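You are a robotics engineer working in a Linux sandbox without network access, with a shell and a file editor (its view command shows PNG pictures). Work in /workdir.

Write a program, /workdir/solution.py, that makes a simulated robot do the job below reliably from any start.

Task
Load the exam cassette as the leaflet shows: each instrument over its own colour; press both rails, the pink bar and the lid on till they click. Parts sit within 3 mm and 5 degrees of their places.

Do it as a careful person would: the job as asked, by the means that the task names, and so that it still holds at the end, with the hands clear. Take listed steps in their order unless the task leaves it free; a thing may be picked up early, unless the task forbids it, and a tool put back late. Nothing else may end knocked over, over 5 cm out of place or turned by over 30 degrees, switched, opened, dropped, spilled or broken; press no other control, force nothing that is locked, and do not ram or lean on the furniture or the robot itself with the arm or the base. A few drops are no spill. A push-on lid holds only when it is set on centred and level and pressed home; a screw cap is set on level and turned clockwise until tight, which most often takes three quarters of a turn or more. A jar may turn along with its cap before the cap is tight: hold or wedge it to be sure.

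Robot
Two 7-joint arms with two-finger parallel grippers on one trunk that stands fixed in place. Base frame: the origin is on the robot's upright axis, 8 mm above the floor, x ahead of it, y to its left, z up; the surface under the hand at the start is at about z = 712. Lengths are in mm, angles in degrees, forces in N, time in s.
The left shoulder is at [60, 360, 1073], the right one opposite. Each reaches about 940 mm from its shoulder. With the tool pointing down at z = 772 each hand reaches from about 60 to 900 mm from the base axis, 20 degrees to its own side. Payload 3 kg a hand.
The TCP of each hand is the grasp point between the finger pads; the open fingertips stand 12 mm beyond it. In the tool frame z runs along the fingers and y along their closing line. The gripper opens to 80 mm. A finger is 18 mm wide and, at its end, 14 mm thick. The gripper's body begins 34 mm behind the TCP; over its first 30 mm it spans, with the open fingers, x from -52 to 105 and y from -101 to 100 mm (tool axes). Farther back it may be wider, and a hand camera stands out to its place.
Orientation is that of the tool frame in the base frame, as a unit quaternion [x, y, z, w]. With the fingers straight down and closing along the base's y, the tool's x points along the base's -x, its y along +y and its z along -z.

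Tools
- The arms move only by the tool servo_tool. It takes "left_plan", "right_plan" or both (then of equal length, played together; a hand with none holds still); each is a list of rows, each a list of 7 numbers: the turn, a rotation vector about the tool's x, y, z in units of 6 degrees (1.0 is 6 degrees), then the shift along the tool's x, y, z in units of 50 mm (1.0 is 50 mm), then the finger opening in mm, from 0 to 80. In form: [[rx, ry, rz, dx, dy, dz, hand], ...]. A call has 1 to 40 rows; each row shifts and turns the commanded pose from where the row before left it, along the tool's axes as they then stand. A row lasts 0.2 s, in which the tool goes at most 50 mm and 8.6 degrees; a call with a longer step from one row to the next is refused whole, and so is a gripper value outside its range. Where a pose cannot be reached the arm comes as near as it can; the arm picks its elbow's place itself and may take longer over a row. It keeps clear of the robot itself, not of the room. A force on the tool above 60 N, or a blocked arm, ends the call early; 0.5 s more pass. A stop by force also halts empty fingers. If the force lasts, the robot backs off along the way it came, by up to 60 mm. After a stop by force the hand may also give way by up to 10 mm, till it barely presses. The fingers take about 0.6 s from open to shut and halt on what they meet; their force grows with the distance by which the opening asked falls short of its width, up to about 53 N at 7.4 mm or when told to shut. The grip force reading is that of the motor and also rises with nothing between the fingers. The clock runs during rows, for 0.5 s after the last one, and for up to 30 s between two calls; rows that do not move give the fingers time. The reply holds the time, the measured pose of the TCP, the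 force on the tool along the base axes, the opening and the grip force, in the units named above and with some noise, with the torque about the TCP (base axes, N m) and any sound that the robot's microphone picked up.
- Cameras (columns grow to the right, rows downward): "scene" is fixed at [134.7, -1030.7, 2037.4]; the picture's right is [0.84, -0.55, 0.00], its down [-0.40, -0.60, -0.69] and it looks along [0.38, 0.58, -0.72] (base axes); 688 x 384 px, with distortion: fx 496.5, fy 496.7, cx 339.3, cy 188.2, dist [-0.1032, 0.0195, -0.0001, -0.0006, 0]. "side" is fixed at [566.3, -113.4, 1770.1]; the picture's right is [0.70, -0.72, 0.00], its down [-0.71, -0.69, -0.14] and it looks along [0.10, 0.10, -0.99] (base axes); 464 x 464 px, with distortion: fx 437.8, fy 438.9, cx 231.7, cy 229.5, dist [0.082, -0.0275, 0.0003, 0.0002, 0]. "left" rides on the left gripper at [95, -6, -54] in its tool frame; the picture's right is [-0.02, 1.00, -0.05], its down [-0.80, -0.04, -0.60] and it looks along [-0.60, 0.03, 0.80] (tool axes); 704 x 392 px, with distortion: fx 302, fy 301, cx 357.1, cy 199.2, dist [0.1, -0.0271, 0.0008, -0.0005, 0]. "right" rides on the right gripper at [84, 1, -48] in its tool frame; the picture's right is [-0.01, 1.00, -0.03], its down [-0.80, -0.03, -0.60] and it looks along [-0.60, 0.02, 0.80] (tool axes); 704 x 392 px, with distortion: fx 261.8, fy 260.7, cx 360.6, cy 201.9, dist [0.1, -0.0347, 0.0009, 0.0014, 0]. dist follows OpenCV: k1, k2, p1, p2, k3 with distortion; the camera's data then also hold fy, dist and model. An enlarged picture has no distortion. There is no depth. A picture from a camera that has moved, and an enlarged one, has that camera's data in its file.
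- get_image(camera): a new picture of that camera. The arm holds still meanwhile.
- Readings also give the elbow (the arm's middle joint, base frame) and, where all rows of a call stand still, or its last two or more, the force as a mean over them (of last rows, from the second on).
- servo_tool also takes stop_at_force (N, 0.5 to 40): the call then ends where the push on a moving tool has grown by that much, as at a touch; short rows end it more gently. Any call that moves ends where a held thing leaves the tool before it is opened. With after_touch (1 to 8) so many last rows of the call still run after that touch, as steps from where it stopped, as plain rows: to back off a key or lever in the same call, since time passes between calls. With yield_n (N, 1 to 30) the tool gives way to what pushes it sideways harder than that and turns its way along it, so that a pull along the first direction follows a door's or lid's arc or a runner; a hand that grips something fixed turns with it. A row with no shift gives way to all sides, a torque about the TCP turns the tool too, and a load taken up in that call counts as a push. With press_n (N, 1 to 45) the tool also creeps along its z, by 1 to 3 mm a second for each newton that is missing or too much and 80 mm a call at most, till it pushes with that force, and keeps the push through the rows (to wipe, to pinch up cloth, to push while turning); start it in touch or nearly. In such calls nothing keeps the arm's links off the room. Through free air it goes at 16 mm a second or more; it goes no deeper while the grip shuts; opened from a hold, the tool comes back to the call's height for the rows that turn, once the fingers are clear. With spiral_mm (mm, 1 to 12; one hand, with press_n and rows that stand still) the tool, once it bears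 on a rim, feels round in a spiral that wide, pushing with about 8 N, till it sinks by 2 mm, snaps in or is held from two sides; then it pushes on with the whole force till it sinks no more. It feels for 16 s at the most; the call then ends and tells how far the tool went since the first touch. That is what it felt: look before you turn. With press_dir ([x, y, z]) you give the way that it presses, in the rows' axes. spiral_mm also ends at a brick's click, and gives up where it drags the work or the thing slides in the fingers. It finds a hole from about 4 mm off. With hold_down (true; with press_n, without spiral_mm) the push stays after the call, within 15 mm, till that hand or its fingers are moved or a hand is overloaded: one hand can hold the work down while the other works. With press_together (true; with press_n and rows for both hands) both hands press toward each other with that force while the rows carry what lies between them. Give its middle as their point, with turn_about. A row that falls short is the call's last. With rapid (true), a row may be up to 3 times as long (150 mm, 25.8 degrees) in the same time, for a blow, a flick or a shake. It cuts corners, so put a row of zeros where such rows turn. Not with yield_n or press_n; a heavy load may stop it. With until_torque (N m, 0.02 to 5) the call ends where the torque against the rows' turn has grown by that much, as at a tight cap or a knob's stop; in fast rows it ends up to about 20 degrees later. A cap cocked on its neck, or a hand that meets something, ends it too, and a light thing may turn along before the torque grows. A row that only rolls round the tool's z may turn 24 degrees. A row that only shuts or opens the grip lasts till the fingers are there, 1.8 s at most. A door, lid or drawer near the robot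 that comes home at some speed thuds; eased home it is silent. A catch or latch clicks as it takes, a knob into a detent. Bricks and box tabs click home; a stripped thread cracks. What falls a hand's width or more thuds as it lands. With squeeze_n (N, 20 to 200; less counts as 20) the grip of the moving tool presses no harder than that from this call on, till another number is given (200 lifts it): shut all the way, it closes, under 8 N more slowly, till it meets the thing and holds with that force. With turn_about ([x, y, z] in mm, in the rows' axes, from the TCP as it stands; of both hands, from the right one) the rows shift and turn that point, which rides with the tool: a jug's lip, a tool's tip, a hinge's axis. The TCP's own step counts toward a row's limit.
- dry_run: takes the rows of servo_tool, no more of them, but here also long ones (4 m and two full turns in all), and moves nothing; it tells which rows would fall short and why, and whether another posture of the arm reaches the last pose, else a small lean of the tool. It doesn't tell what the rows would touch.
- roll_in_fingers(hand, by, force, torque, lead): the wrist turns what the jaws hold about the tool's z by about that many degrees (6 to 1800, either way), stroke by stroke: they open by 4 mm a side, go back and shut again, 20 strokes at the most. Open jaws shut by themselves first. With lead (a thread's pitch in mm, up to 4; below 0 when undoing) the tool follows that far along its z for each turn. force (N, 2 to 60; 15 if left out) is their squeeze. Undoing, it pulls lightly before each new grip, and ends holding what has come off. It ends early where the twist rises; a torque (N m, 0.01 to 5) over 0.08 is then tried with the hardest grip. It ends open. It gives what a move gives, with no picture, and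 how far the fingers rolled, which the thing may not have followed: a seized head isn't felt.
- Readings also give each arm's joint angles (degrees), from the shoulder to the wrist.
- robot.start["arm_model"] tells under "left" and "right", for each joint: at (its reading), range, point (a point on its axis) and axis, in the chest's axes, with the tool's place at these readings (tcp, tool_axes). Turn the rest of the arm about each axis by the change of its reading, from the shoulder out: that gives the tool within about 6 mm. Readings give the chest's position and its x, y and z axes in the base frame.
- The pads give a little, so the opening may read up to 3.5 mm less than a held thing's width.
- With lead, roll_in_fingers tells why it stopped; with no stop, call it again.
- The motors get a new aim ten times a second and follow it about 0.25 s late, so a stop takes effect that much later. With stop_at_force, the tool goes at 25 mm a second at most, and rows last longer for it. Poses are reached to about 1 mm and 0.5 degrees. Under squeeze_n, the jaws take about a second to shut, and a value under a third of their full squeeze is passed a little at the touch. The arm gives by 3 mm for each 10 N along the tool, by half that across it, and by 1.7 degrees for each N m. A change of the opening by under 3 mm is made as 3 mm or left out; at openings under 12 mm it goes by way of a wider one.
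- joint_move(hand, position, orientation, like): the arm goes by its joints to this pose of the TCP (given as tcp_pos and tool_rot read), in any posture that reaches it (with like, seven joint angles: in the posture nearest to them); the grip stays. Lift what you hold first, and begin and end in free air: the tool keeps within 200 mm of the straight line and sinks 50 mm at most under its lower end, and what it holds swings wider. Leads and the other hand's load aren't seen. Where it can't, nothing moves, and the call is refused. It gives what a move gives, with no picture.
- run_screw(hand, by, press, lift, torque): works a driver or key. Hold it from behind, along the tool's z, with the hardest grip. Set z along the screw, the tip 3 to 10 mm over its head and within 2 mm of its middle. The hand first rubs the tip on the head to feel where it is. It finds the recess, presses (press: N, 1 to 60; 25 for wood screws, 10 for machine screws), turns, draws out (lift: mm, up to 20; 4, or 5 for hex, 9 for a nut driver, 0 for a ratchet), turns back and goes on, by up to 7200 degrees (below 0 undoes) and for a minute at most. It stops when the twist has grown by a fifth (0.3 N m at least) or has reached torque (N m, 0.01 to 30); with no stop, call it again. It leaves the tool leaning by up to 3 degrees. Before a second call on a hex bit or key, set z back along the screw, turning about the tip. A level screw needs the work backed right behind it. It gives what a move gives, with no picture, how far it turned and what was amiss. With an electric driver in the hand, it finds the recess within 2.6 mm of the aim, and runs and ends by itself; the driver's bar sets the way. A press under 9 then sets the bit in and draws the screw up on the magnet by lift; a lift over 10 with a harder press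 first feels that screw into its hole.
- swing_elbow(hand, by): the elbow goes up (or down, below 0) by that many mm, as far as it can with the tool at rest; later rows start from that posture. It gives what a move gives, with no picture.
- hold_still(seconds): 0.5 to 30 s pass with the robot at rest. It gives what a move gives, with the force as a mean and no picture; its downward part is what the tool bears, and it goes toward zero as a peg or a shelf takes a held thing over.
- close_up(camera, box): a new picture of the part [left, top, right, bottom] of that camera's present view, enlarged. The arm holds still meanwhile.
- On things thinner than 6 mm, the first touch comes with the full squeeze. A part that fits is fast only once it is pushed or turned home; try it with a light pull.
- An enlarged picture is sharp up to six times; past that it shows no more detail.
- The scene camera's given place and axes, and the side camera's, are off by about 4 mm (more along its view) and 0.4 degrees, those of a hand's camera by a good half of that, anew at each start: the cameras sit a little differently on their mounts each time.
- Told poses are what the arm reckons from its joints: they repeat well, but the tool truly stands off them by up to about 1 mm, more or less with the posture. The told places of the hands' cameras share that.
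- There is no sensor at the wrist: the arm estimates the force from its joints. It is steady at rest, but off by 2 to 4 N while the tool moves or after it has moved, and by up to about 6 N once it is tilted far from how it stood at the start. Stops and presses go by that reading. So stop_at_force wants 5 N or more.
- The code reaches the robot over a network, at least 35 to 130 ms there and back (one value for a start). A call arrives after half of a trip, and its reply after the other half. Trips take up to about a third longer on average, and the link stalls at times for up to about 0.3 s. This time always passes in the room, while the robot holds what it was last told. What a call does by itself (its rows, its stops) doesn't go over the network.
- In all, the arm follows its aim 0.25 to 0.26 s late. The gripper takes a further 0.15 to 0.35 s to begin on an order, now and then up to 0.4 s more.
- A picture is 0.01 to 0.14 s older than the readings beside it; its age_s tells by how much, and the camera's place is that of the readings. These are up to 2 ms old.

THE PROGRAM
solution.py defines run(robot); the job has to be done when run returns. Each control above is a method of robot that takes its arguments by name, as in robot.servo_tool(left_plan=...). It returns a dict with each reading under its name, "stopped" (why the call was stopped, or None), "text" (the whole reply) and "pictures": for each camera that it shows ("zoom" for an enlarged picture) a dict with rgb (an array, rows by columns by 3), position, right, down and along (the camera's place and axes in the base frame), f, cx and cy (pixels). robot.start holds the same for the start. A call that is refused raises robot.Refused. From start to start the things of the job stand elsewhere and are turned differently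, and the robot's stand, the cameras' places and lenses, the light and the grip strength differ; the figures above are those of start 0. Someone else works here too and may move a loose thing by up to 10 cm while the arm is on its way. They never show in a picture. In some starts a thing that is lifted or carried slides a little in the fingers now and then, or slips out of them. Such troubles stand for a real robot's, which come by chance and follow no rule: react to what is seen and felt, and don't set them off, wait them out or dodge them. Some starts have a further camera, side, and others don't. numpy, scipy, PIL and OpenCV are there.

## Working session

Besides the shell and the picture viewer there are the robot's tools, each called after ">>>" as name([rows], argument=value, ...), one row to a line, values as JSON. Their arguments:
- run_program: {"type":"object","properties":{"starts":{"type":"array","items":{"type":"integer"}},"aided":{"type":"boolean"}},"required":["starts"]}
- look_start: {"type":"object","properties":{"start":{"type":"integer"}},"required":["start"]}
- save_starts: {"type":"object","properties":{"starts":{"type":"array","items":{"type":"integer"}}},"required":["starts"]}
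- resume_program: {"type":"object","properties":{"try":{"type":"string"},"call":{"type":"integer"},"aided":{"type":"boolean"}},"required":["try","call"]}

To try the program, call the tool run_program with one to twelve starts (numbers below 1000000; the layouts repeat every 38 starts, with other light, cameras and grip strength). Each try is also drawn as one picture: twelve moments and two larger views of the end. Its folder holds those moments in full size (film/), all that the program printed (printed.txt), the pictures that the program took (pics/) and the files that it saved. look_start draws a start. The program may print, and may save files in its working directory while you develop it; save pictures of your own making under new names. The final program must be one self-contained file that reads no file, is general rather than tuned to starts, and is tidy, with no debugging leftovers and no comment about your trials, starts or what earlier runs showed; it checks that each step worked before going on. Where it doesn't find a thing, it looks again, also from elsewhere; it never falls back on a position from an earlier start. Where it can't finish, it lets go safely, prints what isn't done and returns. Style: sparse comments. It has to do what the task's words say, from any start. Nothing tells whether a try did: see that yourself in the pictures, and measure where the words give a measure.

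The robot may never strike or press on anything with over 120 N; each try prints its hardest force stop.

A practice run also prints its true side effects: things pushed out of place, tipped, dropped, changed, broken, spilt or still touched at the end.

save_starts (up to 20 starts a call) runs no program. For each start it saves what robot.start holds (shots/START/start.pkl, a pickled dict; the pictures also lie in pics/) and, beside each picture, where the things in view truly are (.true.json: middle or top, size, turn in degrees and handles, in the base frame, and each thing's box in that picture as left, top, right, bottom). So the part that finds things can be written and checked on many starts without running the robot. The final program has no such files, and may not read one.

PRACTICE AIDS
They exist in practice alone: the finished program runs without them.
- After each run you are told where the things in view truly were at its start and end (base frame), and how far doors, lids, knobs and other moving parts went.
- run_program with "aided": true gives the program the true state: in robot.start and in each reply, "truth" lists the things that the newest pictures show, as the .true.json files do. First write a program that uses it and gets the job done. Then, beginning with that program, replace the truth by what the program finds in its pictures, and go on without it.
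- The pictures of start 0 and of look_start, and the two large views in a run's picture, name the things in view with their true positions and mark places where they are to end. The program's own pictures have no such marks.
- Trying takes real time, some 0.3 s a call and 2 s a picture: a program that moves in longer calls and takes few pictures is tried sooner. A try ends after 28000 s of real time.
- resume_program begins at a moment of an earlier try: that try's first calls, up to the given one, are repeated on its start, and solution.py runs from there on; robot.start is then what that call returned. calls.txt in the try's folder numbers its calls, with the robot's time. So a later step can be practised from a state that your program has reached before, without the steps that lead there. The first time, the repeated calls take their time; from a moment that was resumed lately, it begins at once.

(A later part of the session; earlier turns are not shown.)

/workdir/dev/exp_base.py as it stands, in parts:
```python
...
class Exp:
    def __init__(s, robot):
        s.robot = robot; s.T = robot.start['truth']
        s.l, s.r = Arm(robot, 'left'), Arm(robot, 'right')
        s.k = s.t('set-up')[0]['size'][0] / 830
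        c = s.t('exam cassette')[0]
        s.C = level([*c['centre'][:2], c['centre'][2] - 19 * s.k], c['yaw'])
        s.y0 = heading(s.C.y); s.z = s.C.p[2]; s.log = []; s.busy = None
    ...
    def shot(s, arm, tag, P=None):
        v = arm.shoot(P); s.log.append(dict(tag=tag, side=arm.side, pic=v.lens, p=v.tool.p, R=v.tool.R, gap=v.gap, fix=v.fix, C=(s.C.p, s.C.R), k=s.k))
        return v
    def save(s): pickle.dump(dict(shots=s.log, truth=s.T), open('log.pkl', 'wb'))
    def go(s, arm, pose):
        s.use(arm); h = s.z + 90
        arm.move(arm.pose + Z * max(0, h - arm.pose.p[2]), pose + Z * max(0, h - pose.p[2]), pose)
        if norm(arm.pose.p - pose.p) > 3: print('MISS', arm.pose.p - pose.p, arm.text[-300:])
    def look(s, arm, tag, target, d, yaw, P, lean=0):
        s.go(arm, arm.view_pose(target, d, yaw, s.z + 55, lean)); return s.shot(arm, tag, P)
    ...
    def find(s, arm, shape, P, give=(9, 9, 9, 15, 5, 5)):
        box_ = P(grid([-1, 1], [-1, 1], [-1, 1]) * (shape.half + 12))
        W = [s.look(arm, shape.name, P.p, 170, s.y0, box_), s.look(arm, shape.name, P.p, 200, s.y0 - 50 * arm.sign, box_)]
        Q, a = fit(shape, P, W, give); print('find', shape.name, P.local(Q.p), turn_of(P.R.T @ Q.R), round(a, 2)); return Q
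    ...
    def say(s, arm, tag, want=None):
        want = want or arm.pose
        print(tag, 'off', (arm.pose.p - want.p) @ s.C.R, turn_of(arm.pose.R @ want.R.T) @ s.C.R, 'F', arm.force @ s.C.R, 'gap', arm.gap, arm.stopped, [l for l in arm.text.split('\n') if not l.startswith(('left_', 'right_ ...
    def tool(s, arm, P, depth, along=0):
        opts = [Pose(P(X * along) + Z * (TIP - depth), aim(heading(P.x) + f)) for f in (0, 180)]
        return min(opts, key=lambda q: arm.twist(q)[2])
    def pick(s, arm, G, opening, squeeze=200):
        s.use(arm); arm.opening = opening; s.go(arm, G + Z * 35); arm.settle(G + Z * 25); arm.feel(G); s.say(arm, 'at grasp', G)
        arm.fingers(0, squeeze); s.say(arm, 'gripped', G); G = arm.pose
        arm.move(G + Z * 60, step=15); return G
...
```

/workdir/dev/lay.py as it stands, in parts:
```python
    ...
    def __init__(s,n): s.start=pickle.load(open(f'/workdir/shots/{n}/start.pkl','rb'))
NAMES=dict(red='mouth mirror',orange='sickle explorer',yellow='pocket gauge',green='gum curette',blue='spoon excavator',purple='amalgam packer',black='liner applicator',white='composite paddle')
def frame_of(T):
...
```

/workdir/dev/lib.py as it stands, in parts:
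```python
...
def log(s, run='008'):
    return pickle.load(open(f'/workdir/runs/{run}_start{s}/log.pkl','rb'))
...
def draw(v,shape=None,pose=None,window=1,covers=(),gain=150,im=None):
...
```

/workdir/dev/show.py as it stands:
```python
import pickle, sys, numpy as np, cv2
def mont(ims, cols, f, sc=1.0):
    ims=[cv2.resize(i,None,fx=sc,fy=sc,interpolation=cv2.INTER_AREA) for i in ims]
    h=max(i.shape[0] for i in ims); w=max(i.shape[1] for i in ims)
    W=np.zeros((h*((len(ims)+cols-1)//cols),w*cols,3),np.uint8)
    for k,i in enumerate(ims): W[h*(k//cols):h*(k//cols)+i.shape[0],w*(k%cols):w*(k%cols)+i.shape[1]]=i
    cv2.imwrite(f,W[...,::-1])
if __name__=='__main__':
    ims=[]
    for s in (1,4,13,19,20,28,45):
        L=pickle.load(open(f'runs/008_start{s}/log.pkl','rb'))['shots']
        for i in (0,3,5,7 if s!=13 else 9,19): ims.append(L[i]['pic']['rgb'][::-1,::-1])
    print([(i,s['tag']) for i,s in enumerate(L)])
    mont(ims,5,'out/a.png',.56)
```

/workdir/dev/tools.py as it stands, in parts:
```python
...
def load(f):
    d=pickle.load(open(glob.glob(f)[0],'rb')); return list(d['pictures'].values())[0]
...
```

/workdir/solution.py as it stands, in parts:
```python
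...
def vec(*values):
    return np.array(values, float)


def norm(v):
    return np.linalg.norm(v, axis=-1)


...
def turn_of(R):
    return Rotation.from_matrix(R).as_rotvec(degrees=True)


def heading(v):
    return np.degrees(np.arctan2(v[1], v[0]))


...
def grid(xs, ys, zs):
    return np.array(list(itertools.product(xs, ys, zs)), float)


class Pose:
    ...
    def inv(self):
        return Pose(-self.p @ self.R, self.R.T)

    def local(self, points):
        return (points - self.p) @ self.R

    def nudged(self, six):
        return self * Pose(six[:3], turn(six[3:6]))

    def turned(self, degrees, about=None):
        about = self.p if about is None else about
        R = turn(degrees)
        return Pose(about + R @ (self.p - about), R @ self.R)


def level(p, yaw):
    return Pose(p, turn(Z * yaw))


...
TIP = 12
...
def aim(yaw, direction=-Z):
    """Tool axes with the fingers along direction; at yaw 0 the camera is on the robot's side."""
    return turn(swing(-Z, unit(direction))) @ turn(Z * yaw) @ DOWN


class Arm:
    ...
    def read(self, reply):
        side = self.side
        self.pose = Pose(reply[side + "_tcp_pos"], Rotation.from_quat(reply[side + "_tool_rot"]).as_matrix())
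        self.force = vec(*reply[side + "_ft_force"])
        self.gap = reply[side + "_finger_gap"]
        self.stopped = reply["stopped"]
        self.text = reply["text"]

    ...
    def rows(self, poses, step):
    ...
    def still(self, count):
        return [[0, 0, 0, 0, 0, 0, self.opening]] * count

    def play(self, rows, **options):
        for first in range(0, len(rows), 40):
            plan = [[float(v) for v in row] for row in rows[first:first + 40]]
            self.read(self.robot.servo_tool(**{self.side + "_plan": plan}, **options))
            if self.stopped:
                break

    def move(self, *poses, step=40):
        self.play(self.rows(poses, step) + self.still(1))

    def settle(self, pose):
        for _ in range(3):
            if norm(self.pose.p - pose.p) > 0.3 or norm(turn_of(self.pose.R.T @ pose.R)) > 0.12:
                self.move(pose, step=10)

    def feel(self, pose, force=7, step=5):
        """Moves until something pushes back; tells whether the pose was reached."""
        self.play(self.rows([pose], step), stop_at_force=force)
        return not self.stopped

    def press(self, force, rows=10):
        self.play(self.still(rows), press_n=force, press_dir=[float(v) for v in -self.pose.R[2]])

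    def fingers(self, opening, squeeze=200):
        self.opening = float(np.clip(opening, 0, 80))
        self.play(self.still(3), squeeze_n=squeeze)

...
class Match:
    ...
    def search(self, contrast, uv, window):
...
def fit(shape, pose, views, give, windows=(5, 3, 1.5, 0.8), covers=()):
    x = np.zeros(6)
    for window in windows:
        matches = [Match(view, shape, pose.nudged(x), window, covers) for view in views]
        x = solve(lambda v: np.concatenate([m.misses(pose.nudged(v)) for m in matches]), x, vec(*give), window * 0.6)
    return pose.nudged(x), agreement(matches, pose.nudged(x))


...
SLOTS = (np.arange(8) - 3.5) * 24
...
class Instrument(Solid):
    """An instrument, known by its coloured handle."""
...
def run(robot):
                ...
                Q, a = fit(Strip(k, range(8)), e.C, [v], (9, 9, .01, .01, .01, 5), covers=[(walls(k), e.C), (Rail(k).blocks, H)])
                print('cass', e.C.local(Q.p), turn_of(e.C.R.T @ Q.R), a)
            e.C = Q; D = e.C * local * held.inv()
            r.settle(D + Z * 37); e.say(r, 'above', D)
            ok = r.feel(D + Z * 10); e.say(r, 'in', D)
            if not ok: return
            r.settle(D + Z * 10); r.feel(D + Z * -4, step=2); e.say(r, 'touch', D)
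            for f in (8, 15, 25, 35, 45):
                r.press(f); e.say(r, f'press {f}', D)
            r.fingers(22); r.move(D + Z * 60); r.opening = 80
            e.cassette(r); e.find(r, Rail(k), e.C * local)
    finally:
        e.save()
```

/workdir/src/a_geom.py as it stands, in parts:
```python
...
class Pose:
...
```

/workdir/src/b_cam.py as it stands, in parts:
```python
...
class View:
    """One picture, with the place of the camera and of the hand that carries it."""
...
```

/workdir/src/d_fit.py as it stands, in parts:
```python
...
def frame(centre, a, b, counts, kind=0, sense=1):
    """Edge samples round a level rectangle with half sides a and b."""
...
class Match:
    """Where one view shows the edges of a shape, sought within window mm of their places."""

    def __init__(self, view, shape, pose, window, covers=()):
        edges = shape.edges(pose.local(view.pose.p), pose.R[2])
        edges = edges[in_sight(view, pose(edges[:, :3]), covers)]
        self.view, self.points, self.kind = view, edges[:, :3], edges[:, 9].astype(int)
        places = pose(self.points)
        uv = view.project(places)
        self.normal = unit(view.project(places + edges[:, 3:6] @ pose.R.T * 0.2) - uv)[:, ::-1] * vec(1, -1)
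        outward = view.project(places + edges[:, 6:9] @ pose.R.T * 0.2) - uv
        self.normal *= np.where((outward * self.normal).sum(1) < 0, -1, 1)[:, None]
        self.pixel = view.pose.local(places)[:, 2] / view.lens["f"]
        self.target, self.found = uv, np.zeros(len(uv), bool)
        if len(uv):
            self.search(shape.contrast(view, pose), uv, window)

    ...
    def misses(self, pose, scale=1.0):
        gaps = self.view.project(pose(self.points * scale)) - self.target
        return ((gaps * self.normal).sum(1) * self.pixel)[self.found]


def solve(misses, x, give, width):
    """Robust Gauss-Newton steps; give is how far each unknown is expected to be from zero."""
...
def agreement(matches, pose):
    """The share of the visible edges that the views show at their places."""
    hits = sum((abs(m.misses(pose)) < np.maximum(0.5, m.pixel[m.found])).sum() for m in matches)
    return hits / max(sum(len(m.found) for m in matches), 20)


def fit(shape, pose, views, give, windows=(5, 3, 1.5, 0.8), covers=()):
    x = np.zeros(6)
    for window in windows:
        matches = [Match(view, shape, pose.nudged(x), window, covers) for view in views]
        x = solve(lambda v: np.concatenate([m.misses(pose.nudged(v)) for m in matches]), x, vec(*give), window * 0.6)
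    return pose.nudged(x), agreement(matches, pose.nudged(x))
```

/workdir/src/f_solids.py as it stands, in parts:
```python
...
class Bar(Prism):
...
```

```bash
cd /workdir; sed -i "s/'chest', 'clock'))\])/'chest', 'clock', 'left joints', 'right joints', 'stopped'))])/; s/'gap', arm.gap, arm.stopped,/'gap', arm.gap, (arm.stopped or '')[:40],/" dev/exp_base.py; head -26 runs/009_start9/printed.txt | cut -c1-110; grep -n heard runs/009_start9/printed.txt | cut -c1-30
cat >> dev/lib.py <<'E'
def shots(run):
    L=pickle.load(open(glob.glob(f'/workdir/runs/{run}*/log.pkl')[0],'rb')); V=[]
    for s in L['shots']:
        v=View(s['pic'],s['fix'],Pose(s['p'],s['R']),s['gap']); v.side=s['side']; v.tag=s['tag']; v.C=Pose(*s['C']); v.k=s['k']; V.append(v)
    return V
E
cat > dev/m5.py <<'E'
from lib import *
V=shots('009')
mont([draw(v) for v in V if v.tag in('hover','cass')],2,'out/a.png')
E
python3 dev/m5.py
```

```text
cal right [ 0.13  0.49  0.09 -0.05  0.48  0.96 -1.59  1.52 -0.25 -0.2   0.13]
cal left [ 0.   -0.02 -0.52  0.6   0.11 -1.16 -3.1   0.33 -0.11 -0.03 -0.06]
find bar [-0.32 -0.61 -1.85] [-0.21  0.49 -0.06] 0.96
at grasp off [-0.1  -0.33 -0.45] [0.16 0.01 0.1 ] F [-0.42  1.55  0.7 ] gap 29.5 None ["left joints allow a tu
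gripped off [-0.08 -0.43 -0.45] [ 0.    0.   -0.47] F [-0.32  2.08 -0.4 ] gap 12.5 None ["left joints allow a 
bar down off [ 0.11  0.56 -1.84] [-0.16 -0.02 -0.16] F [ 0.27  0.16 -0.9 ] gap 12.5 stopped in row 4 (left han
wall off [ 0.45  0.14 -0.57] [-0.16 -0.02 -0.16] F [ 0.24 -0.16 -0.6 ] gap 2.9 None ["left joints allow a turn
pulled off [ 0.3  -0.88 -0.67] [-0.  0.  0.] F [-0.96  0.72  0.5 ] gap 2.9 None ["left joints allow a turn abo
find rail [-0.19 -0.29  0.29] [-1.32  0.11 -0.24] 0.97
at grasp off [-0.33  0.3   0.31] [-0.24 -0.1   0.27] F [0.74 1.88 3.2 ] gap 20.2 None ["right joints allow a t
gripped off [-0.01 -0.25  0.01] [0.22 0.26 0.27] F [-0.26  1.78  2.9 ] gap 10.8 None ["right joints allow a tu
held [-0.48  0.11  0.7 ] [-0.03 -0.1  -0.3 ] 0.7972972972972973
cass [-0.89 -0.8   0.  ] [ 0.    0.   -0.53] 0.9257142857142857
held [-0.5   0.22  0.5 ] [-0.06 -0.01 -0.59] 0.7662337662337663
cass [-1.26 -0.71  0.  ] [ 0.    0.   -0.57] 0.847457627118644
above off [-0.55 -0.12 37.47] [-0.31 -0.2   0.32] F [ 1.11  2.48 -1.9 ] gap 10.8 None ["right joints allow a t
in off [ 0.35 -0.03  9.67] [ 0.16  0.02 -0.07] F [2.02 1.55 2.6 ] gap 10.8 None ["right joints allow a turn ab
touch off [-0.07 -0.42  1.17] [ 0.07  0.09 -0.  ] F [2.91 0.72 2.5 ] gap 10.8 stopped in row 8 (right hand): t
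press 8 off [-0.21 -0.25  0.97] [0.07 0.09 0.09] F [ 4.56 -0.77  8.3 ] gap 10.8 None ["right joints allow a tu
press 15 off [-0.02 -0.21 -0.03] [ 0.23  0.11 -0.  ] F [ 5.81 -1.83 12.8 ] gap 10.8 None ["right joints allow 
press 25 off [-0.27  0.05 -0.13] [ 0.23  0.11 -0.  ] F [10.14 -6.33 25.4 ] gap 10.8 None ["right joints allow 
press 35 off [-0.48  0.51 -0.43] [ 0.32  0.03 -0.  ] F [11.78 -7.31 35.2 ] gap 10.8 None ["right joints allow 
press 45 off [-0.87  0.94 -0.43] [ 0.32  0.03 -0.07] F [ 13.44 -11.76  45.6 ] gap 10.8 None ["right joints all
cass [-0.83 -3.25  0.  ] [ 0.   -0.   -0.17] 0.83
find rail [-0.09  0.13  0.03] [ 0.86  0.07 -0.1 ] 0.92
find rail [0.2  1.14 0.1 ] [ 1.37 -0.1  -0.02] 0.93
20:press 15 off [-0.02 -0.21 -
38:press 25 off [-0.3   0.88 -
```

View /workdir/out/a.png

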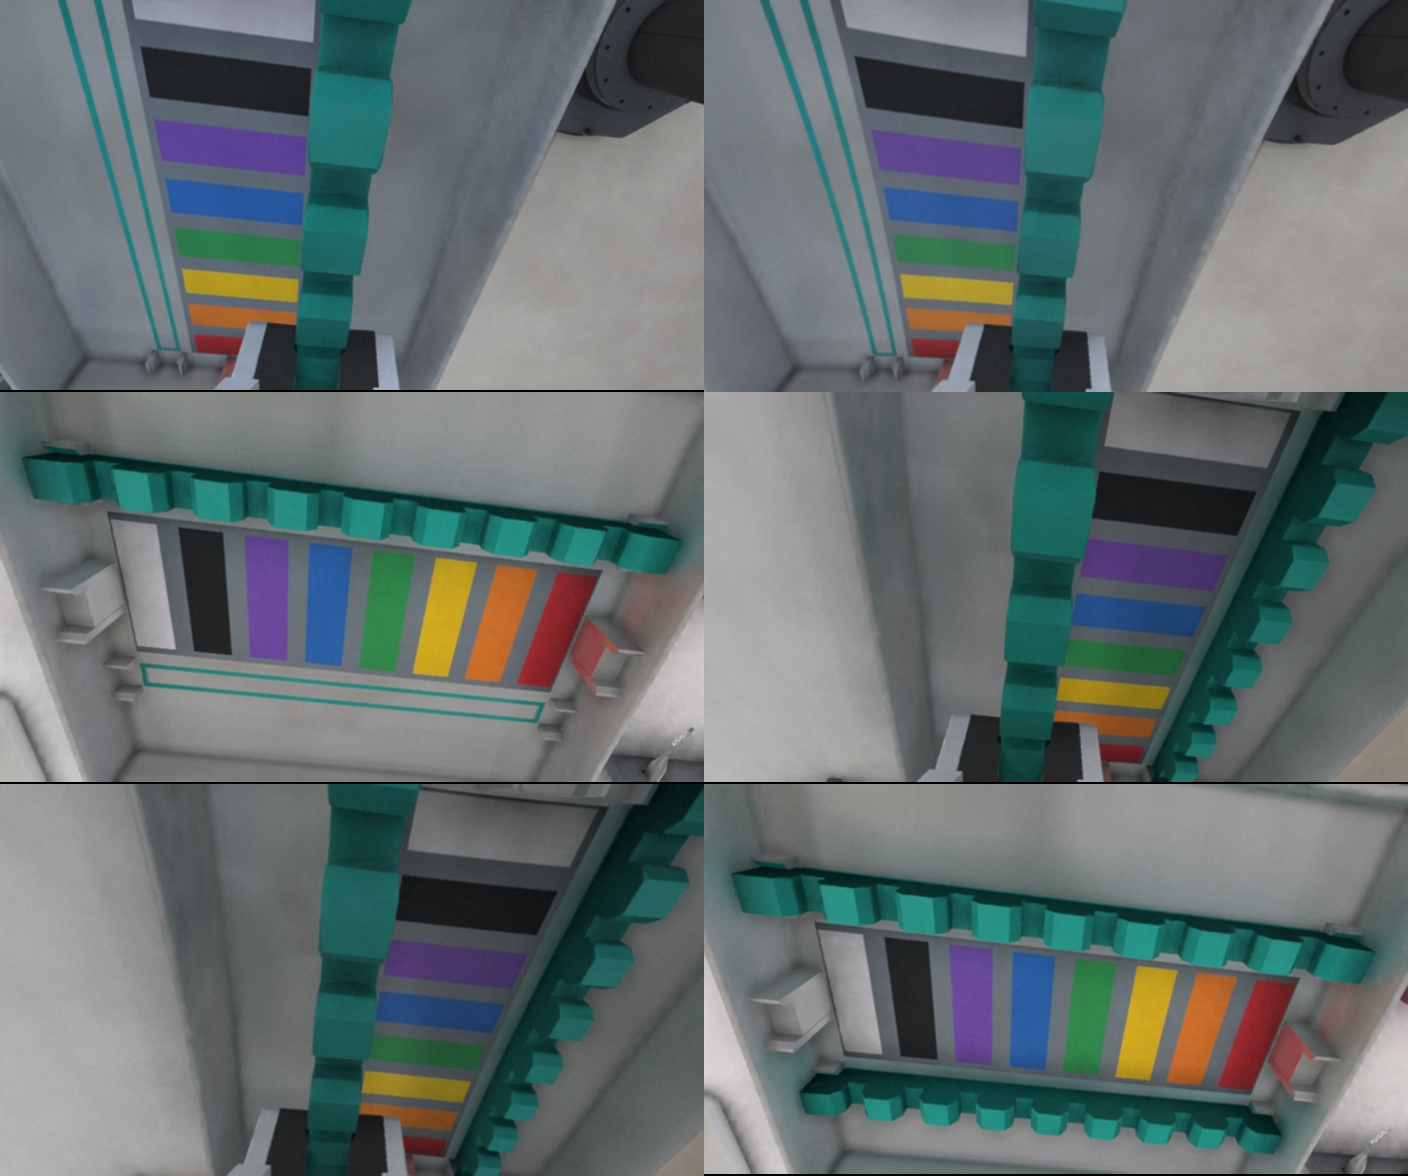

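```bash
cd /workdir; python3 - <<'E'
s=open('dev/exp_base.py').read()
s=s.replace('''    def __init__(s, robot):
        s.robot = robot; s.T = robot.start['truth']
''','''    def __init__(s, robot, old=None):
        s.robot = robot
        if old:
            print(list(robot.start))
            for key in ('arm_model', 'pictures'):
                if key == 'pictures' and len(robot.start.get(key, {})) > 2: continue
                robot.start[key] = old[key]
            s.l, s.r = Arm(robot, 'left'), Arm(robot, 'right'); s.T = old['truth']
            s.l.camera.fix[:] = old['left']; s.r.camera.fix[:] = old['right']
            s.C = Pose(old['p'], np.array(old['R'])); s.k = old['k']; s.y0 = heading(s.C.y); s.z = s.C.p[2]; s.log = []; s.busy = None
            return
        s.T = robot.start['truth']
''')
open('dev/exp_base.py','w').write(s)
E
cat > dev/state.py <<'E'
import sys,pickle,glob,re
f=glob.glob(f'/workdir/runs/{sys.argv[1]}*/log.pkl')[0]; L=pickle.load(open(f,'rb'))
st=pickle.load(open('/workdir/shots/%s/start.pkl'%re.search(r'start(\d+)',f)[1],'rb'))
d={s['side']:s['fix'].tolist() for s in L['shots']}; s=L['shots'][-1]
d.update(p=s['C'][0].tolist(),R=s['C'][1].tolist(),k=float(s['k']),truth=L['truth'],arm_model=st['arm_model'])
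print('OLD =',repr(d))
E
python3 dev/state.py 009 > dev/old9.py
cat > dev/exp2.py <<'E'
NAMES=dict(red='mouth mirror',orange='sickle explorer',yellow='pocket gauge',green='gum curette',blue='spoon excavator',purple='amalgam packer',black='liner applicator',white='composite paddle')
def run(robot):
    e = Exp(robot, OLD); l, r = e.l, e.r; k = e.k
    def get(c):
        t = e.t(NAMES[c])[0]; l.opening = 80
        return e.find(l, Instrument(k, c), level(vec(*t['centre']) - e.C.y * (12 if c == 'red' else 0), e.y0), (9, 9, 9, .01, 3, 5))
    def tips(P):
        l.opening = 80
        e.look(l, 'tip', P(X * 70), 130, e.y0, P(grid([50, 90], [-45, 45], [0])), 10)
    try:
        P = get('red'); tips(P)
        G = e.pick(l, Pose(P.p + Z * (TIP - 2.5), aim(e.y0)), 17, 25)
        e.shot(l, 'held')
        D = G.turned(P.x * 20, P.p)
        l.move(D + Z * 12); l.feel(D + Z * .5); e.say(l, 'rolled', D); l.fingers(16); e.say(l, 'open', D); l.move(D + Z * 30, step=10)
        tips(P)
        for i, c in ((1, 'orange'), (2, 'yellow'), (4, 'blue'), (3, 'green'), (7, 'white')):
            P = get(c); S = Instrument(k, c)
            G = e.pick(l, Pose(P(X * (-21 if i == 7 else 0)) + Z * (TIP - 2.5), aim(e.y0)), 17, 25); held = G.inv() * P
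            held = Pose(held.p * vec(1, 0, 1), np.round(held.R))
            seat = e.C * level(vec(SLOTS[i], 0, 17.4) * k, 90)
            D = seat * held.inv(); e.go(l, D + Z * 35)
            v = e.shot(l, 'held')
            H, a = fit(S, l.pose * held, [v], (5, .3, 1, .01, 3, .5)); print('held', (l.pose * held).local(H.p), turn_of((l.pose * held).R.T @ H.R), a)
            l.feel(D + Z * -3, 5, 2); e.say(l, c + ' touch', D)
            l.move(l.pose + Z * 1.5); e.say(l, c + ' before', D)
            l.fingers(14); e.say(l, 'open', D); e.shot(l, 'held'); l.move(l.pose + Z * 35, step=10)
            tips(seat)
        e.look(l, 'tip', e.C.p, 200, e.y0, e.C(grid([-110, 110], [-95, 95], [15])))
    finally:
        e.save()
E
cat src/*.py dev/exp_base.py dev/old9.py dev/exp2.py > solution.py; tail -3 runs/009_start9/calls.txt | cut -c1-150
```

```text
110 178.5 s close_up
111 181.3 s servo_tool
112 181.3 s close_up
```

>>> resume_program(try="009_start9", call=112)

```text
start 9: the program crashed; ended at 181 s after 0 calls; force stops 0; side effects: none; picture: runs/010_start9/film.png
truly, at the start (base frame, mm): mouth mirror middle [822.0, 137.0, 732.0], turned -102.0 degrees; sickle explorer middle [838.0, 264.0, 732.0], turned 78.0 degrees; pocket gauge middle [799.0, 77.0, 732.0], turned -102.0 degrees; gum curette middle [831.0, 233.0, 732.0], turned 78.0 degrees; spoon excavator middle [825.0, 202.0, 732.0], turned -102.0 degrees; amalgam packer middle [805.0, 108.0, 732.0], turned -102.0 degrees; liner applicator middle [844.0, 295.0, 732.0], turned 78.0 degrees; composite paddle middle [818.0, 170.0, 732.0], turned -102.0 degrees; notched rail middle [577.0, -299.0, 728.0], turned 76.0 degrees; notched rail middle [622.0, -308.0, 728.0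], turned -102.0 degrees; hold-down bar middle [648.0, -35.0, 725.0], turned 75.0 degrees; slotted cassette lid middle [757.0, -337.0, 733.0], turned -102.0 degrees; exam cassette middle [782.0, -75.0, 738.0], turned -102.0 degrees; cassette set-up board middle [758.0, -70.0, 725.0], turned -102.0 degrees
truly, at the end (base frame, mm): mouth mirror middle [823.0, 137.0, 732.0], turned -102.0 degrees; sickle explorer middle [838.0, 264.0, 732.0], turned 78.0 degrees; pocket gauge middle [799.0, 77.0, 732.0], turned -102.0 degrees; gum curette middle [832.0, 233.0, 732.0], turned 78.0 degrees; spoon excavator middle [825.0, 202.0, 732.0], turned -102.0 degrees; amalgam packer middle [806.0, 108.0, 732.0], turned -102.0 degrees; liner applicator middle [845.0, 296.0, 732.0], turned 78.0 degrees; composite paddle middle [819.0, 171.0, 732.0], turned -102.0 degrees; notched rail middle [621.0, -39.0, 732.0], turned 78.0 degrees; notched rail middle [701.0, -56.0, 732.0], turned -102.0 degrees; hold-down bar middle [677.0, 185.0, 725.0], turned 79.0 degrees; slotted cassette lid middle [757.0, -336.0, 733.0], turned -102.0 degrees; exam cassette middle [661.0, -47.0, 738.0], turned -102.0 degrees; cassette set-up board middle [759.0, -70.0, 725.0], turned -102.0 degrees; cassette leaflet middle [1066.0, -227.0, 847.0], turned -97.0 degrees
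['stopped', 'text', 'clock', 'left_tcp_pos', 'left_tool_rot', 'left_ft_force', 'left_moment', 'left_finger_gap', 'left_gripper_force', 'left_joint angles', 'left_elbow', 'right_tcp_pos', 'right_tool_rot', 'right_ft_force', 'right_moment', 'right_finger_gap', 'right_gripper_force', 'right_joint angles', 'right_elbow', 'chest position', 'chest axes', '1.27 times; it has an f, cx and cy of its own', 'pictures', 'arm_model']
Traceback (most recent call last):
  File "solution.py", line 635, in run
    e = Exp(robot, OLD); l, r = e.l, e.r; k = e.k
  File "solution.py", line 566, in __init__
    robot.start[key] = old[key]
                       ~~~^^^^^
KeyError: 'pictures'
```

```bash
cd /workdir; python3 - <<'E'
s=open('dev/exp_base.py').read()
a=s.index("            print(list(robot.start))"); b=s.index("            s.l, s.r = Arm(robot, 'left'), Arm(robot, 'right'); s.T = old")
s=s[:a]+"            robot.start['pictures'] = {c: robot.get_image(camera=c)['pictures'][c] for c in ('left', 'right')}\n"+s[b:]
open('dev/exp_base.py','w').write(s)
E
cat src/*.py dev/exp_base.py dev/old9.py dev/exp2.py > solution.py
```

```text
(no output)
```

>>> resume_program(try="009_start9", call=112)

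```text
start 9: the program ran to its end; ended at 362 s after 125 calls; force stops 0; side effects: none; picture: runs/011_start9/film.png
truly, at the start (base frame, mm): mouth mirror middle [822.0, 137.0, 732.0], turned -102.0 degrees; sickle explorer middle [838.0, 264.0, 732.0], turned 78.0 degrees; pocket gauge middle [799.0, 77.0, 732.0], turned -102.0 degrees; gum curette middle [831.0, 233.0, 732.0], turned 78.0 degrees; spoon excavator middle [825.0, 202.0, 732.0], turned -102.0 degrees; amalgam packer middle [805.0, 108.0, 732.0], turned -102.0 degrees; liner applicator middle [844.0, 295.0, 732.0], turned 78.0 degrees; composite paddle middle [818.0, 170.0, 732.0], turned -102.0 degrees; notched rail middle [577.0, -299.0, 728.0], turned 76.0 degrees; notched rail middle [622.0, -308.0, 728.0], turned -102.0 degrees; hold-down bar middle [648.0, -35.0, 725.0], turned 75.0 degrees; slotted cassette lid middle [757.0, -337.0, 733.0], turned -102.0 degrees; exam cassette middle [782.0, -75.0, 738.0], turned -102.0 degrees; cassette set-up board middle [758.0, -70.0, 725.0], turned -102.0 degrees
truly, at the end (base frame, mm): mouth mirror middle [822.0, 138.0, 732.0], turned -102.0 degrees; sickle explorer middle [672.0, 9.0, 736.0], turned 78.0 degrees; pocket gauge middle [666.0, -13.0, 736.0], turned -102.0 degrees; gum curette middle [662.0, -36.0, 736.0], turned 78.0 degrees; spoon excavator middle [657.0, -59.0, 736.0], turned -102.0 degrees; amalgam packer middle [806.0, 108.0, 732.0], turned -102.0 degrees; liner applicator middle [845.0, 296.0, 732.0], turned 78.0 degrees; composite paddle middle [644.0, -127.0, 736.0], turned -102.0 degrees; notched rail middle [621.0, -39.0, 732.0], turned 78.0 degrees; notched rail middle [701.0, -56.0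, 732.0], turned -102.0 degrees; hold-down bar middle [677.0, 185.0, 725.0], turned 79.0 degrees; slotted cassette lid middle [757.0, -336.0, 733.0], turned -102.0 degrees; exam cassette middle [661.0, -47.0, 738.0], turned -102.0 degrees; cassette set-up board middle [759.0, -70.0, 725.0], turned -102.0 degrees; cassette leaflet middle [1066.0, -227.0, 847.0], turned -97.0 degrees
] [-0.  -0.   0.3] F [-0.26 -0.67 -1.7 ] gap 10.8  []
open off [0.34 0.41 1.54] [-0.  -0.   0.3] F [-0.16 -1.16 -1.7 ] gap 13.6  []
find yellow instrument [ 3.23 -0.53 -1.51] [-0.   -0.08  0.79] 0.92
at grasp off [-0.34 -0.33  0.01] [ 0.01 -0.11 -0.05] F [-0.25  0.66 -0.5 ] gap 16.9  []
gripped off [-0.12 -0.38  0.01] [ 0.01 -0.11  0.06] F [-0.35  1.15 -0.5 ] gap 10.8  []
held [0.62 0.01 0.1 ] [0.   0.48 0.01] 0.9545454545454546
yellow touch off [ 0.57 -0.23  6.77] [-0.1  -0.13 -0.05] F [ 1.55  2.28 -1.3 ] gap 10.8 stopped in row 18 (left hand): the force []
yellow before off [-0.76 -0.21  8.17] [ 0.01 -0.11  0.06] F [ 1.84  1.42 -1.5 ] gap 10.8  []
open off [-0.45 -0.24  8.67] [-0.15  0.33  0.06] F [ 1.13  1.88 -0.3 ] gap 13.6  []
find blue instrument [ 2.96 -0.15 -0.73] [-0.   -0.05  0.72] 0.92
at grasp off [ 0.61 -0.34  0.03] [ 0.35 -0.08 -0.16] F [ 1.3   0.59 -1.3 ] gap 16.5  []
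gripped off [ 0.39 -0.29  0.33] [ 0.34  0.04 -0.05] F [ 1.64  0.46 -1.6 ] gap 10.6  []
held [ 0.61 -0.05 -0.07] [-0.    0.86  0.01] 0.6956521739130435
blue touch off [ 0.23  0.47 -0.95] [0.11 0.01 0.18] F [-1.1   2.22 -0.5 ] gap 10.6  []
blue before off [ 0.39  0.2  -0.85] [-0.   -0.    0.06] F [-0.79  1.77 -1.7 ] gap 10.6  []
open off [ 0.39  0.2  -0.95] [-0.   -0.    0.06] F [-0.54  2.03 -2.4 ] gap 14.5  []
find green instrument [ 3.34  0.33 -0.41] [-0.    0.12  0.72] 0.92
at grasp off [ 0.28 -0.28 -0.69] [ 0.01 -0.11 -0.28] F [ 0.41  1.42 -1.1 ] gap 16.9  []
gripped off [ 0.19 -0.3  -0.69] [ 0.01 -0.11 -0.28] F [ 0.15  1.67 -1.1 ] gap 10.8  []
held [-0.29 -0.06 -0.12] [0.   1.12 0.04] 0.8695652173913043
green touch off [0.52 0.24 8.27] [ 0.46  0.05 -0.28] F [-1.1  1.3 -0.8] gap 10.8 stopped in row 16 (left hand): the force []
green before off [ 0.22 -0.23  9.07] [ 0.46  0.05 -0.28] F [-1.32  1.35 -1.9 ] gap 10.8  []
open off [ 0.22 -0.23  9.17] [0.44 0.16 0.19] F [-0.9   0.83 -1.9 ] gap 13.6  []
find white instrument [3.01 0.66 0.03] [0.   0.02 0.71] 0.92
at grasp off [-0.05 -0.22  0.06] [ 0.   -0.   -0.05] F [ 0.15  1.67 -0.7 ] gap 17.2  []
gripped off [-0.13 -0.34 -0.34] [ 0.   -0.   -0.05] F [ 0.05  1.65 -0.6 ] gap 10.3  []
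held [0.23 0.02 0.02] [-0.    0.49  0.01] 0.65
white touch off [ 0.26  1.68 22.91] [ 0.15 -0.33  0.06] F [-0.81  2.79  0.2 ] gap 10.3 stopped in row 10 (left hand): the force []
white before off [ 0.39  1.1  24.11] [ 0.25 -0.2  -0.05] F [-0.59  2.23 -0.7 ] gap 10.3  []
open off [ 0.27  1.17 24.21] [ 0.25 -0.2   0.42] F [-0.24  2.51 -0.5 ] gap 14.3  []
```

```bash
cd /workdir; head -12 runs/011_start9/printed.txt | cut -c1-130; cat > dev/m5.py <<'E'
from lib import *
V=shots('011')
T=[draw(v)[::-1,::-1] for v in V if v.tag=='tip']; H=[draw(v)[::-1,::-1] for v in V if v.tag=='held']
mont([T[0],T[1],T[3],T[5],T[6],T[7],H[7],H[8]],2,'out/a.png')
E
python3 dev/m5.py
```

```text
find red instrument [ 4.57 -0.   -0.79] [-0.   -0.07  0.76] 0.92
at grasp off [0.68 0.52 0.19] [0.22 0.14 0.06] F [-0.31  0.03 -0.9 ] gap 16.7  []
gripped off [0.48 0.48 0.29] [0.22 0.14 0.06] F [-0.31  0.03 -1.1 ] gap 10.6  []
rolled off [-0.83 -1.14  0.56] [-0.02  0.01  0.06] F [ 1.02  0.94 -1.1 ] gap 10.6  []
open off [-0.73 -1.12  0.56] [-0.02  0.01  0.06] F [ 1.32  1.   -1.5 ] gap 16.5  []
find orange instrument [ 3.01  0.15 -0.34] [-0.   -0.12  0.77] 0.92
at grasp off [-0.48 -0.08  0.54] [-0.01  0.11 -0.28] F [ 0.05  0.73 -1.4 ] gap 17.4  []
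gripped off [-0.54 -0.29 -0.36] [-0.01  0.11 -0.28] F [ 0.34  0.79 -1.9 ] gap 10.8  []
held [-0.72 -0.03 -0.06] [0.   1.02 0.06] 0.9583333333333334
orange touch off [ 0.17  0.27 -0.46] [-0.  -0.   0.3] F [-0.08 -0.12 -0.9 ] gap 10.8 stopped in row 19 (left hand): the force []
orange before off [0.14 0.36 0.44] [-0.  -0.   0.3] F [-0.26 -0.67 -1.7 ] gap 10.8  []
open off [0.34 0.41 1.54] [-0.  -0.   0.3] F [-0.16 -1.16 -1.7 ] gap 13.6  []
```

View /workdir/out/a.png

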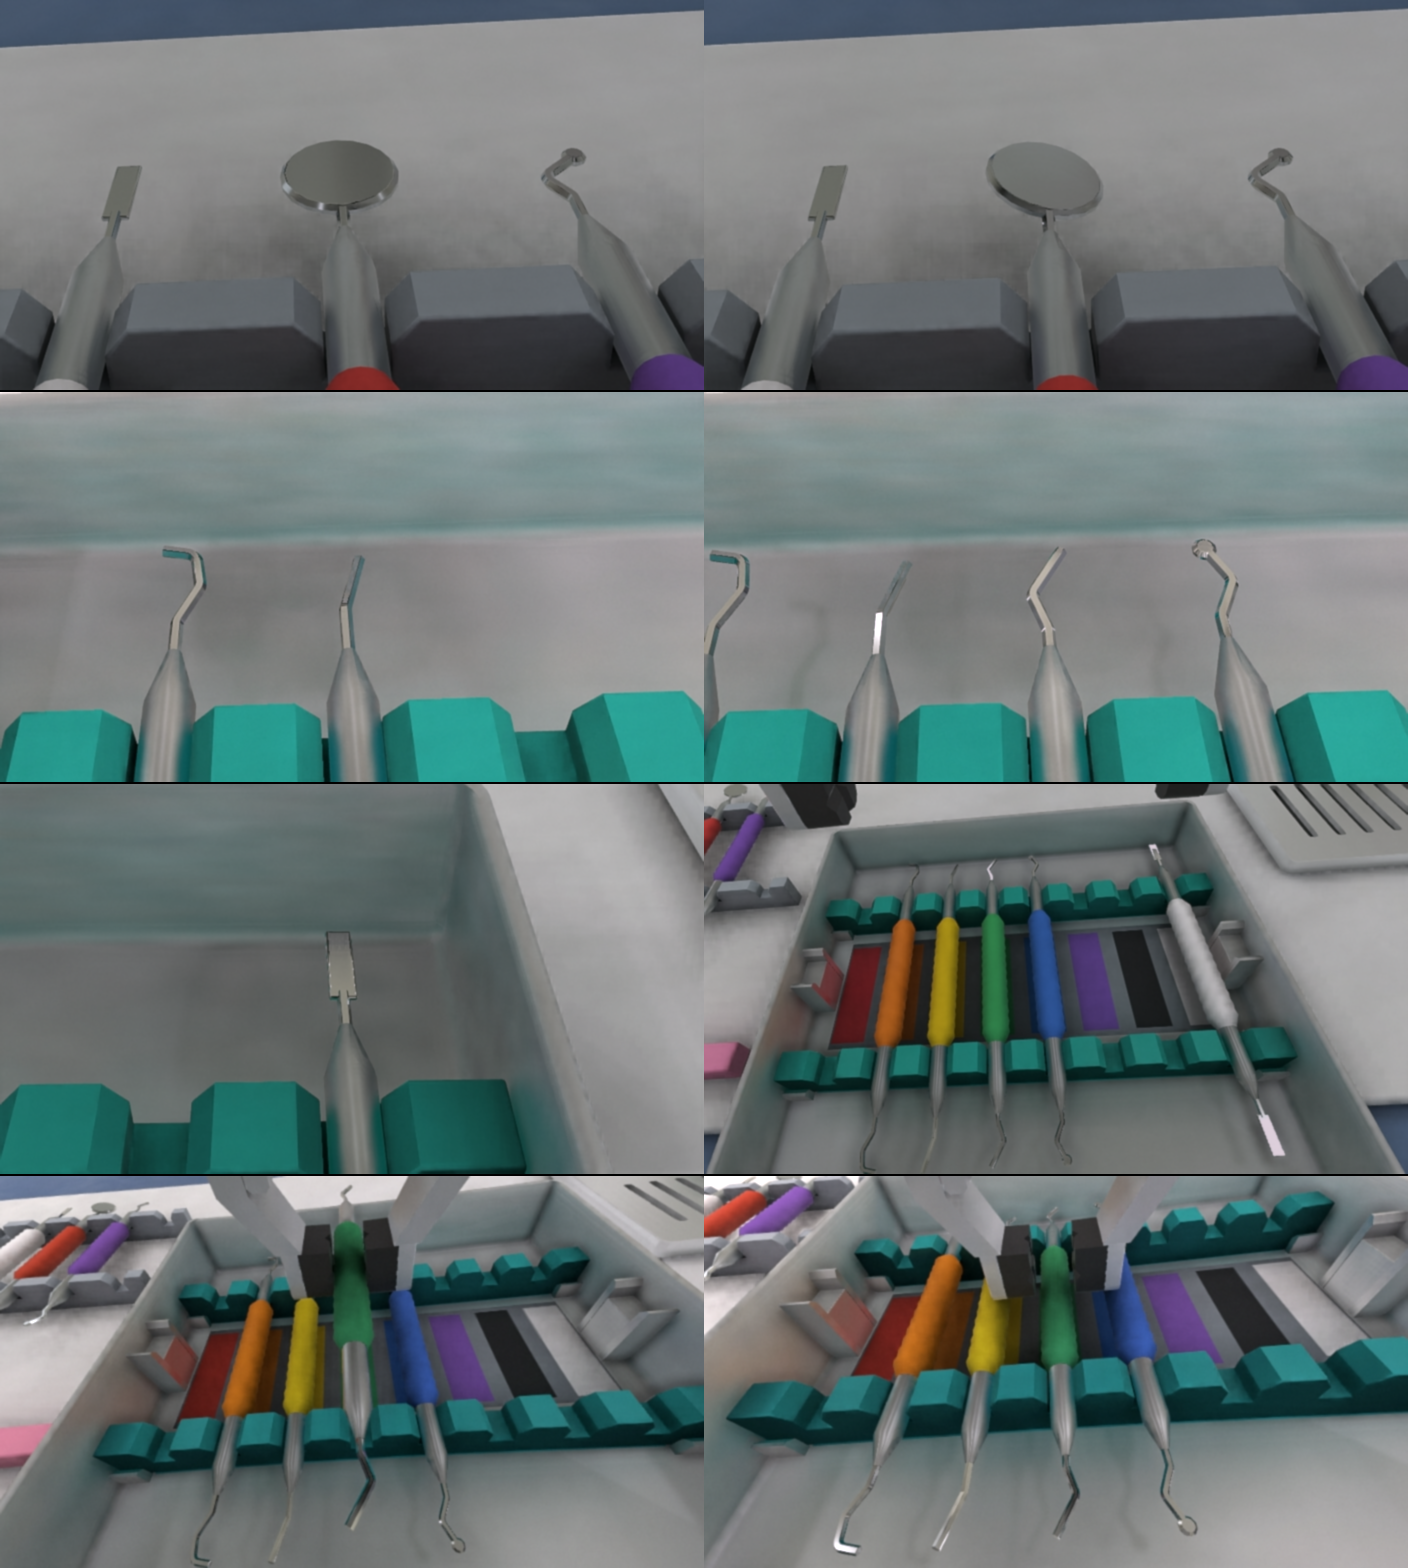

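```bash
cd /workdir; python3 - <<'E'
s=open('src/d_fit.py').read()
s=s.replace('''    def __init__(self, view, shape, pose, window, covers=()):
        edges''','''    def __init__(self, view, shape, pose, window, covers=(), offset=Pose()):
        pose = pose * offset
        edges''').replace('''self.points, self.kind = view, edges[:, :3], edges[:, 9].astype(int)
        places = pose(self.points)''','''self.points, self.kind = view, offset(edges[:, :3]), edges[:, 9].astype(int)
        places = pose(edges[:, :3])''')
a=s.index('def fit(')
s=s[:a]+'''def fit(shape, pose, views, give, windows=(5, 3, 1.5, 0.8), covers=()):
    """The pose near the given one at which the views show the shape, and how well they do."""
    x = np.zeros(6)
    for window in windows:
        matches = [Match(view, member, pose.nudged(x), window, covers, offset)
                   for view in views for member, offset in getattr(shape, "members", [(shape, Pose())])]
        x = solve(lambda v: np.concatenate([m.misses(pose.nudged(v)) for m in matches]), x, vec(*give), window * 0.6)
    return pose.nudged(x), agreement(matches, pose.nudged(x))


'''
open('src/d_fit.py','w').write(s)
s=open('src/f_solids.py').read()
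s+='''class Knob(Bar):
    colour = vec(0.42, 0.70, 0.62)
    size, rounding = (27, 7, 9), 2.5


class Lid:
    """The lid, with its origin in the middle of its knob."""
    name = "lid"

    def __init__(self, scale):
        self.knob = Knob(scale)
        self.half = vec(110.5, 96.5, 9) * scale
        self.plate = 3 * scale
        self.rows = np.vstack([frame((x, y, -9), 2.8, 26.7, (2, 5))
                               for x in np.arange(-88, 89, 16) for y in (-49.8, 49.8)])
        self.rows[:, :3] *= scale
        self.members = [(self, Pose()), (self.knob, Pose())]

    def edges(self, eye, up):
        """The rims of the slots, on the sides where their walls are out of sight."""
        return self.rows[((eye - self.rows[:, :3]) * self.rows[:, 6:9]).sum(1) > -8]

    def contrast(self, view, pose):
        return lambda inner, outer, kind, fine: norm(outer - inner)


'''
open('src/f_solids.py','w').write(s)
E
cat > dev/exp3.py <<'E'
def seat(e, arm, D, clear):
    arm.settle(D + Z * clear); e.say(arm, 'above', D)
    arm.feel(D + Z * -4, step=2); e.say(arm, 'touch', D); e.shot(arm, 'touch')
    if arm.pose.p[2] - D.p[2] > 4: return False
    for f in (10, 15, 25, 35, 45):
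        arm.press(f); e.say(arm, f'press {f}', D)
        if 'heard' in arm.text: break
    arm.play(arm.still(3)); e.say(arm, 'still', D)
    arm.press(2); e.say(arm, 'eased', D)
    return True
def run(robot):
    e = Exp(robot, OLD); l, r = e.l, e.r; k = e.k
    try:
        P = e.find(l, Bar(k), level((677, 185, 725), 79))
        G = e.pick(l, e.tool(l, P, 2.5), 30); held = G.inv() * P
        held = Pose(held.p * vec(1, 0, 1), np.round(held.R))
        D = e.C * level(vec(0, 0, 29.3) * k, 180) * held.inv()
        e.go(l, D + Z * 30); v = e.shot(l, 'hover')
        l.move(D + Z * 20)
        seat(e, l, D, 17); l.fingers(24); e.say(l, 'open', D); l.move(D + Z * 60); e.say(l, 'up', D); l.opening = 80
        e.look(l, 'hover', e.C.p, 200, e.y0, e.C(grid([-110, 110], [-95, 95], [15])))
        t = e.t('cassette lid')[0]
        P = e.find(r, Lid(k), level(vec(*t['centre']) + Z * 5, t['yaw']))
        G = Pose(P.p + Z * 6, aim(heading(P.y) + 180, -Z + P.y * .58))
        G = e.pick(r, G, 72); held = G.inv() * P
        D = e.C * Pose(vec(0, 0, 50) * k) * held.inv()
        for h in (60, 14):
            e.go(r, D + Z * h) if h > 50 else r.move(D + Z * h); v = e.shot(r, 'hover')
            H, a = fit(Lid(k), r.pose * held, [v], (5, 5, 3, 3, 3, 3)); print('held', (r.pose * held).local(H.p), turn_of((r.pose * held).R.T @ H.R), a)
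        D = e.C * Pose(vec(0, 0, 50) * k) * (r.pose.inv() * H).inv()
        seat(e, r, D, 11); r.fingers(70); r.move(D + Z * 60); r.opening = 80
        e.find(r, Lid(k), e.C * Pose(vec(0, 0, 50) * k))
        G = Pose(e.C(vec(0, -93 * k - 9 - 10, 26)), aim(e.y0))
        e.go(r, G); r.move(G + e.C.y * (125 * k + 7), step=8); e.say(r, 'pushed'); r.move(r.pose + e.C.y * -20); r.move(r.pose + Z * 100)
    finally:
        e.save()
E
cat src/*.py dev/exp_base.py dev/old9.py dev/exp3.py > solution.py; tail -1 runs/011_start9/calls.txt | cut -c1-150
```

```text
237 361.5 s close_up
```

>>> resume_program(try="011_start9", call=237)

```text
start 9: the program ran to its end; ended at 480 s after 69 calls; force stops 0; side effects: none; picture: runs/012_start9/film.png
truly, at the start (base frame, mm): mouth mirror middle [822.0, 137.0, 732.0], turned -102.0 degrees; sickle explorer middle [838.0, 264.0, 732.0], turned 78.0 degrees; pocket gauge middle [799.0, 77.0, 732.0], turned -102.0 degrees; gum curette middle [831.0, 233.0, 732.0], turned 78.0 degrees; spoon excavator middle [825.0, 202.0, 732.0], turned -102.0 degrees; amalgam packer middle [805.0, 108.0, 732.0], turned -102.0 degrees; liner applicator middle [844.0, 295.0, 732.0], turned 78.0 degrees; composite paddle middle [818.0, 170.0, 732.0], turned -102.0 degrees; notched rail middle [577.0, -299.0, 728.0], turned 76.0 degrees; notched rail middle [622.0, -308.0, 728.0], turned -102.0 degrees; hold-down bar middle [648.0, -35.0, 725.0], turned 75.0 degrees; slotted cassette lid middle [757.0, -337.0, 733.0], turned -102.0 degrees; exam cassette middle [782.0, -75.0, 738.0], turned -102.0 degrees; cassette set-up board middle [758.0, -70.0, 725.0], turned -102.0 degrees
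truly, at the end (base frame, mm): mouth mirror middle [822.0, 138.0, 732.0], turned -102.0 degrees; sickle explorer middle [791.0, -14.0, 736.0], turned 78.0 degrees; pocket gauge middle [785.0, -37.0, 736.0], turned -102.0 degrees; gum curette middle [781.0, -59.0, 736.0], turned 78.0 degrees; spoon excavator middle [776.0, -83.0, 736.0], turned -102.0 degrees; amalgam packer middle [806.0, 108.0, 732.0], turned -102.0 degrees; liner applicator middle [845.0, 296.0, 732.0], turned 78.0 degrees; composite paddle middle [763.0, -151.0, 736.0], turned -102.0 degrees; notched rail middle [740.0, -63.0, 732.0], turned 78.0 degrees; notched rail middle [821.0, -80.0, 732.0], turned -102.0 degrees; hold-down bar middle [780.0, -71.0, 748.0], turned 78.0 degrees; slotted cassette lid middle [780.0, -71.0, 763.0], turned -102.0 degrees; cassette set-up board middle [759.0, -70.0, 725.0], turned -102.0 degrees; exam cassette middle [780.0, -71.0, 738.0], turned -102.0 degrees; cassette leaflet middle [1066.0, -227.0, 847.0], turned -97.0 degrees
find bar [-2.39 -1.43 -3.29] [-0.48  0.24 -0.18] 0.97
at grasp off [-0.27  0.2   0.69] [-0.09  0.07  0.05] F [-1.2   0.35 -1.5 ] gap 30.4 stopped in row 5 (left hand): the force  []
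gripped off [-0.27  0.2   0.79] [-0.09  0.07  0.05] F [-0.75  0.14 -2.2 ] gap 12.5  []
above off [ 0.24  0.61 17.1 ] [ 0.07  0.09 -0.1 ] F [-0.63  0.07 -0.8 ] gap 12.5  []
touch off [ 1.16 -0.82 -2.1 ] [0.16 0.02 0.06] F [2.82 0.2  1.2 ] gap 12.5  ['heard: snap']
press 10 off [ 0.65 -0.83 -2.4 ] [ 0.18 -0.14  0.06] F [ 2.19 -3.51 10.8 ] gap 12.5  []
press 15 off [ 0.71 -0.61 -2.4 ] [ 0.18 -0.14  0.06] F [-2.11 -6.8  14.9 ] gap 12.5  []
press 25 off [ 0.72 -0.2  -2.6 ] [ 0.18 -0.14  0.06] F [ -3.21 -11.13  23.9 ] gap 12.5  []
press 35 off [ 0.85  0.13 -2.6 ] [ 0.34 -0.13  0.06] F [ -5.93 -14.18  34.7 ] gap 12.5  []
press 45 off [ 0.98  0.47 -2.7 ] [ 0.43 -0.2   0.06] F [ -7.97 -18.92  44.5 ] gap 12.5  []
still off [ 1.14  0.71 -2.7 ] [ 0.43 -0.2   0.06] F [ -7.71 -18.25  44.2 ] gap 12.5  []
eased off [ 0.81  0.33 -2.6 ] [ 0.27 -0.22 -0.1 ] F [1.82 2.95 0.8 ] gap 12.5  []
open off [ 0.   -0.66 -4.  ] [ 0.27 -0.22 -0.1 ] F [-0.1  -0.02  0.3 ] gap 23.5  []
up off [ 0.09 -0.13 60.  ] [-0.11  0.23 -0.1 ] F [ 0.97  1.64 -1.8 ] gap 23.5  []
find lid [-0.27  0.73 -0.56] [ 0.33 -0.03 -0.04] 0.81
at grasp off [-0.01  0.13  1.06] [ 0.25 -0.28 -0.05] F [ 0.21  2.81 -0.  ] gap 71.9  []
gripped off [-0.07 -0.09  0.76] [ 0.37 -0.1   0.22] F [-0.36  3.09 -0.9 ] gap 54.1  []
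held [0.   1.24 0.62] [-0.47  0.29  0.22] 0.7303370786516854
held [-0.07  1.11  0.21] [-0.53  0.34  0.23] 0.8651685393258427
above off [ 0.17  1.05 11.71] [ 0.32 -0.04 -0.26] F [ 1.08  2.59 -4.8 ] gap 54.1  []
touch off [-0.22  0.46  2.61] [0.63 0.38 0.08] F [-0.15  5.39 -3.3 ] gap 54.1 stopped in row 7 (right hand): the force []
press 10 off [-0.81  0.84  1.11] [-0.18  0.18  0.05] F [1.13 4.24 6.4 ] gap 54.1  []
press 15 off [-1.05  0.99  1.01] [-0.18  0.18  0.05] F [ 3.32  3.07 14.5 ] gap 54.1  []
press 25 off [-0.55  1.51 -0.39] [0.02 0.32 0.08] F [ 3.94  4.03 19.2 ] gap 54.1  ['heard: snap']
still off [-0.65  1.49 -0.39] [0.01 0.43 0.11] F [ 3.66  3.86 19.2 ] gap 54.1  []
eased off [-0.81 -0.59 -0.09] [ 0.25  0.54 -0.22] F [-1.28  1.67 -1.2 ] gap 54.1  []
find lid [-0.75 -1.39 -0.3 ] [ 0.26 -0.06 -0.48] 0.82
pushed off [0. 0. 0.] [0. 0. 0.] F [ 0.34 -3.    2.2 ] gap 80.1  []
```

```bash
cd /workdir; cat > dev/m5.py <<'E'
from lib import *
V=shots('012')
mont([draw(v)[::-1,::-1] for v in V if v.tag in('hover','touch')]+[draw(v)[::-1,::-1] for v in V[-2:]],2,'out/a.png',.85)
E
python3 dev/m5.py
```

```text
(no output)
```

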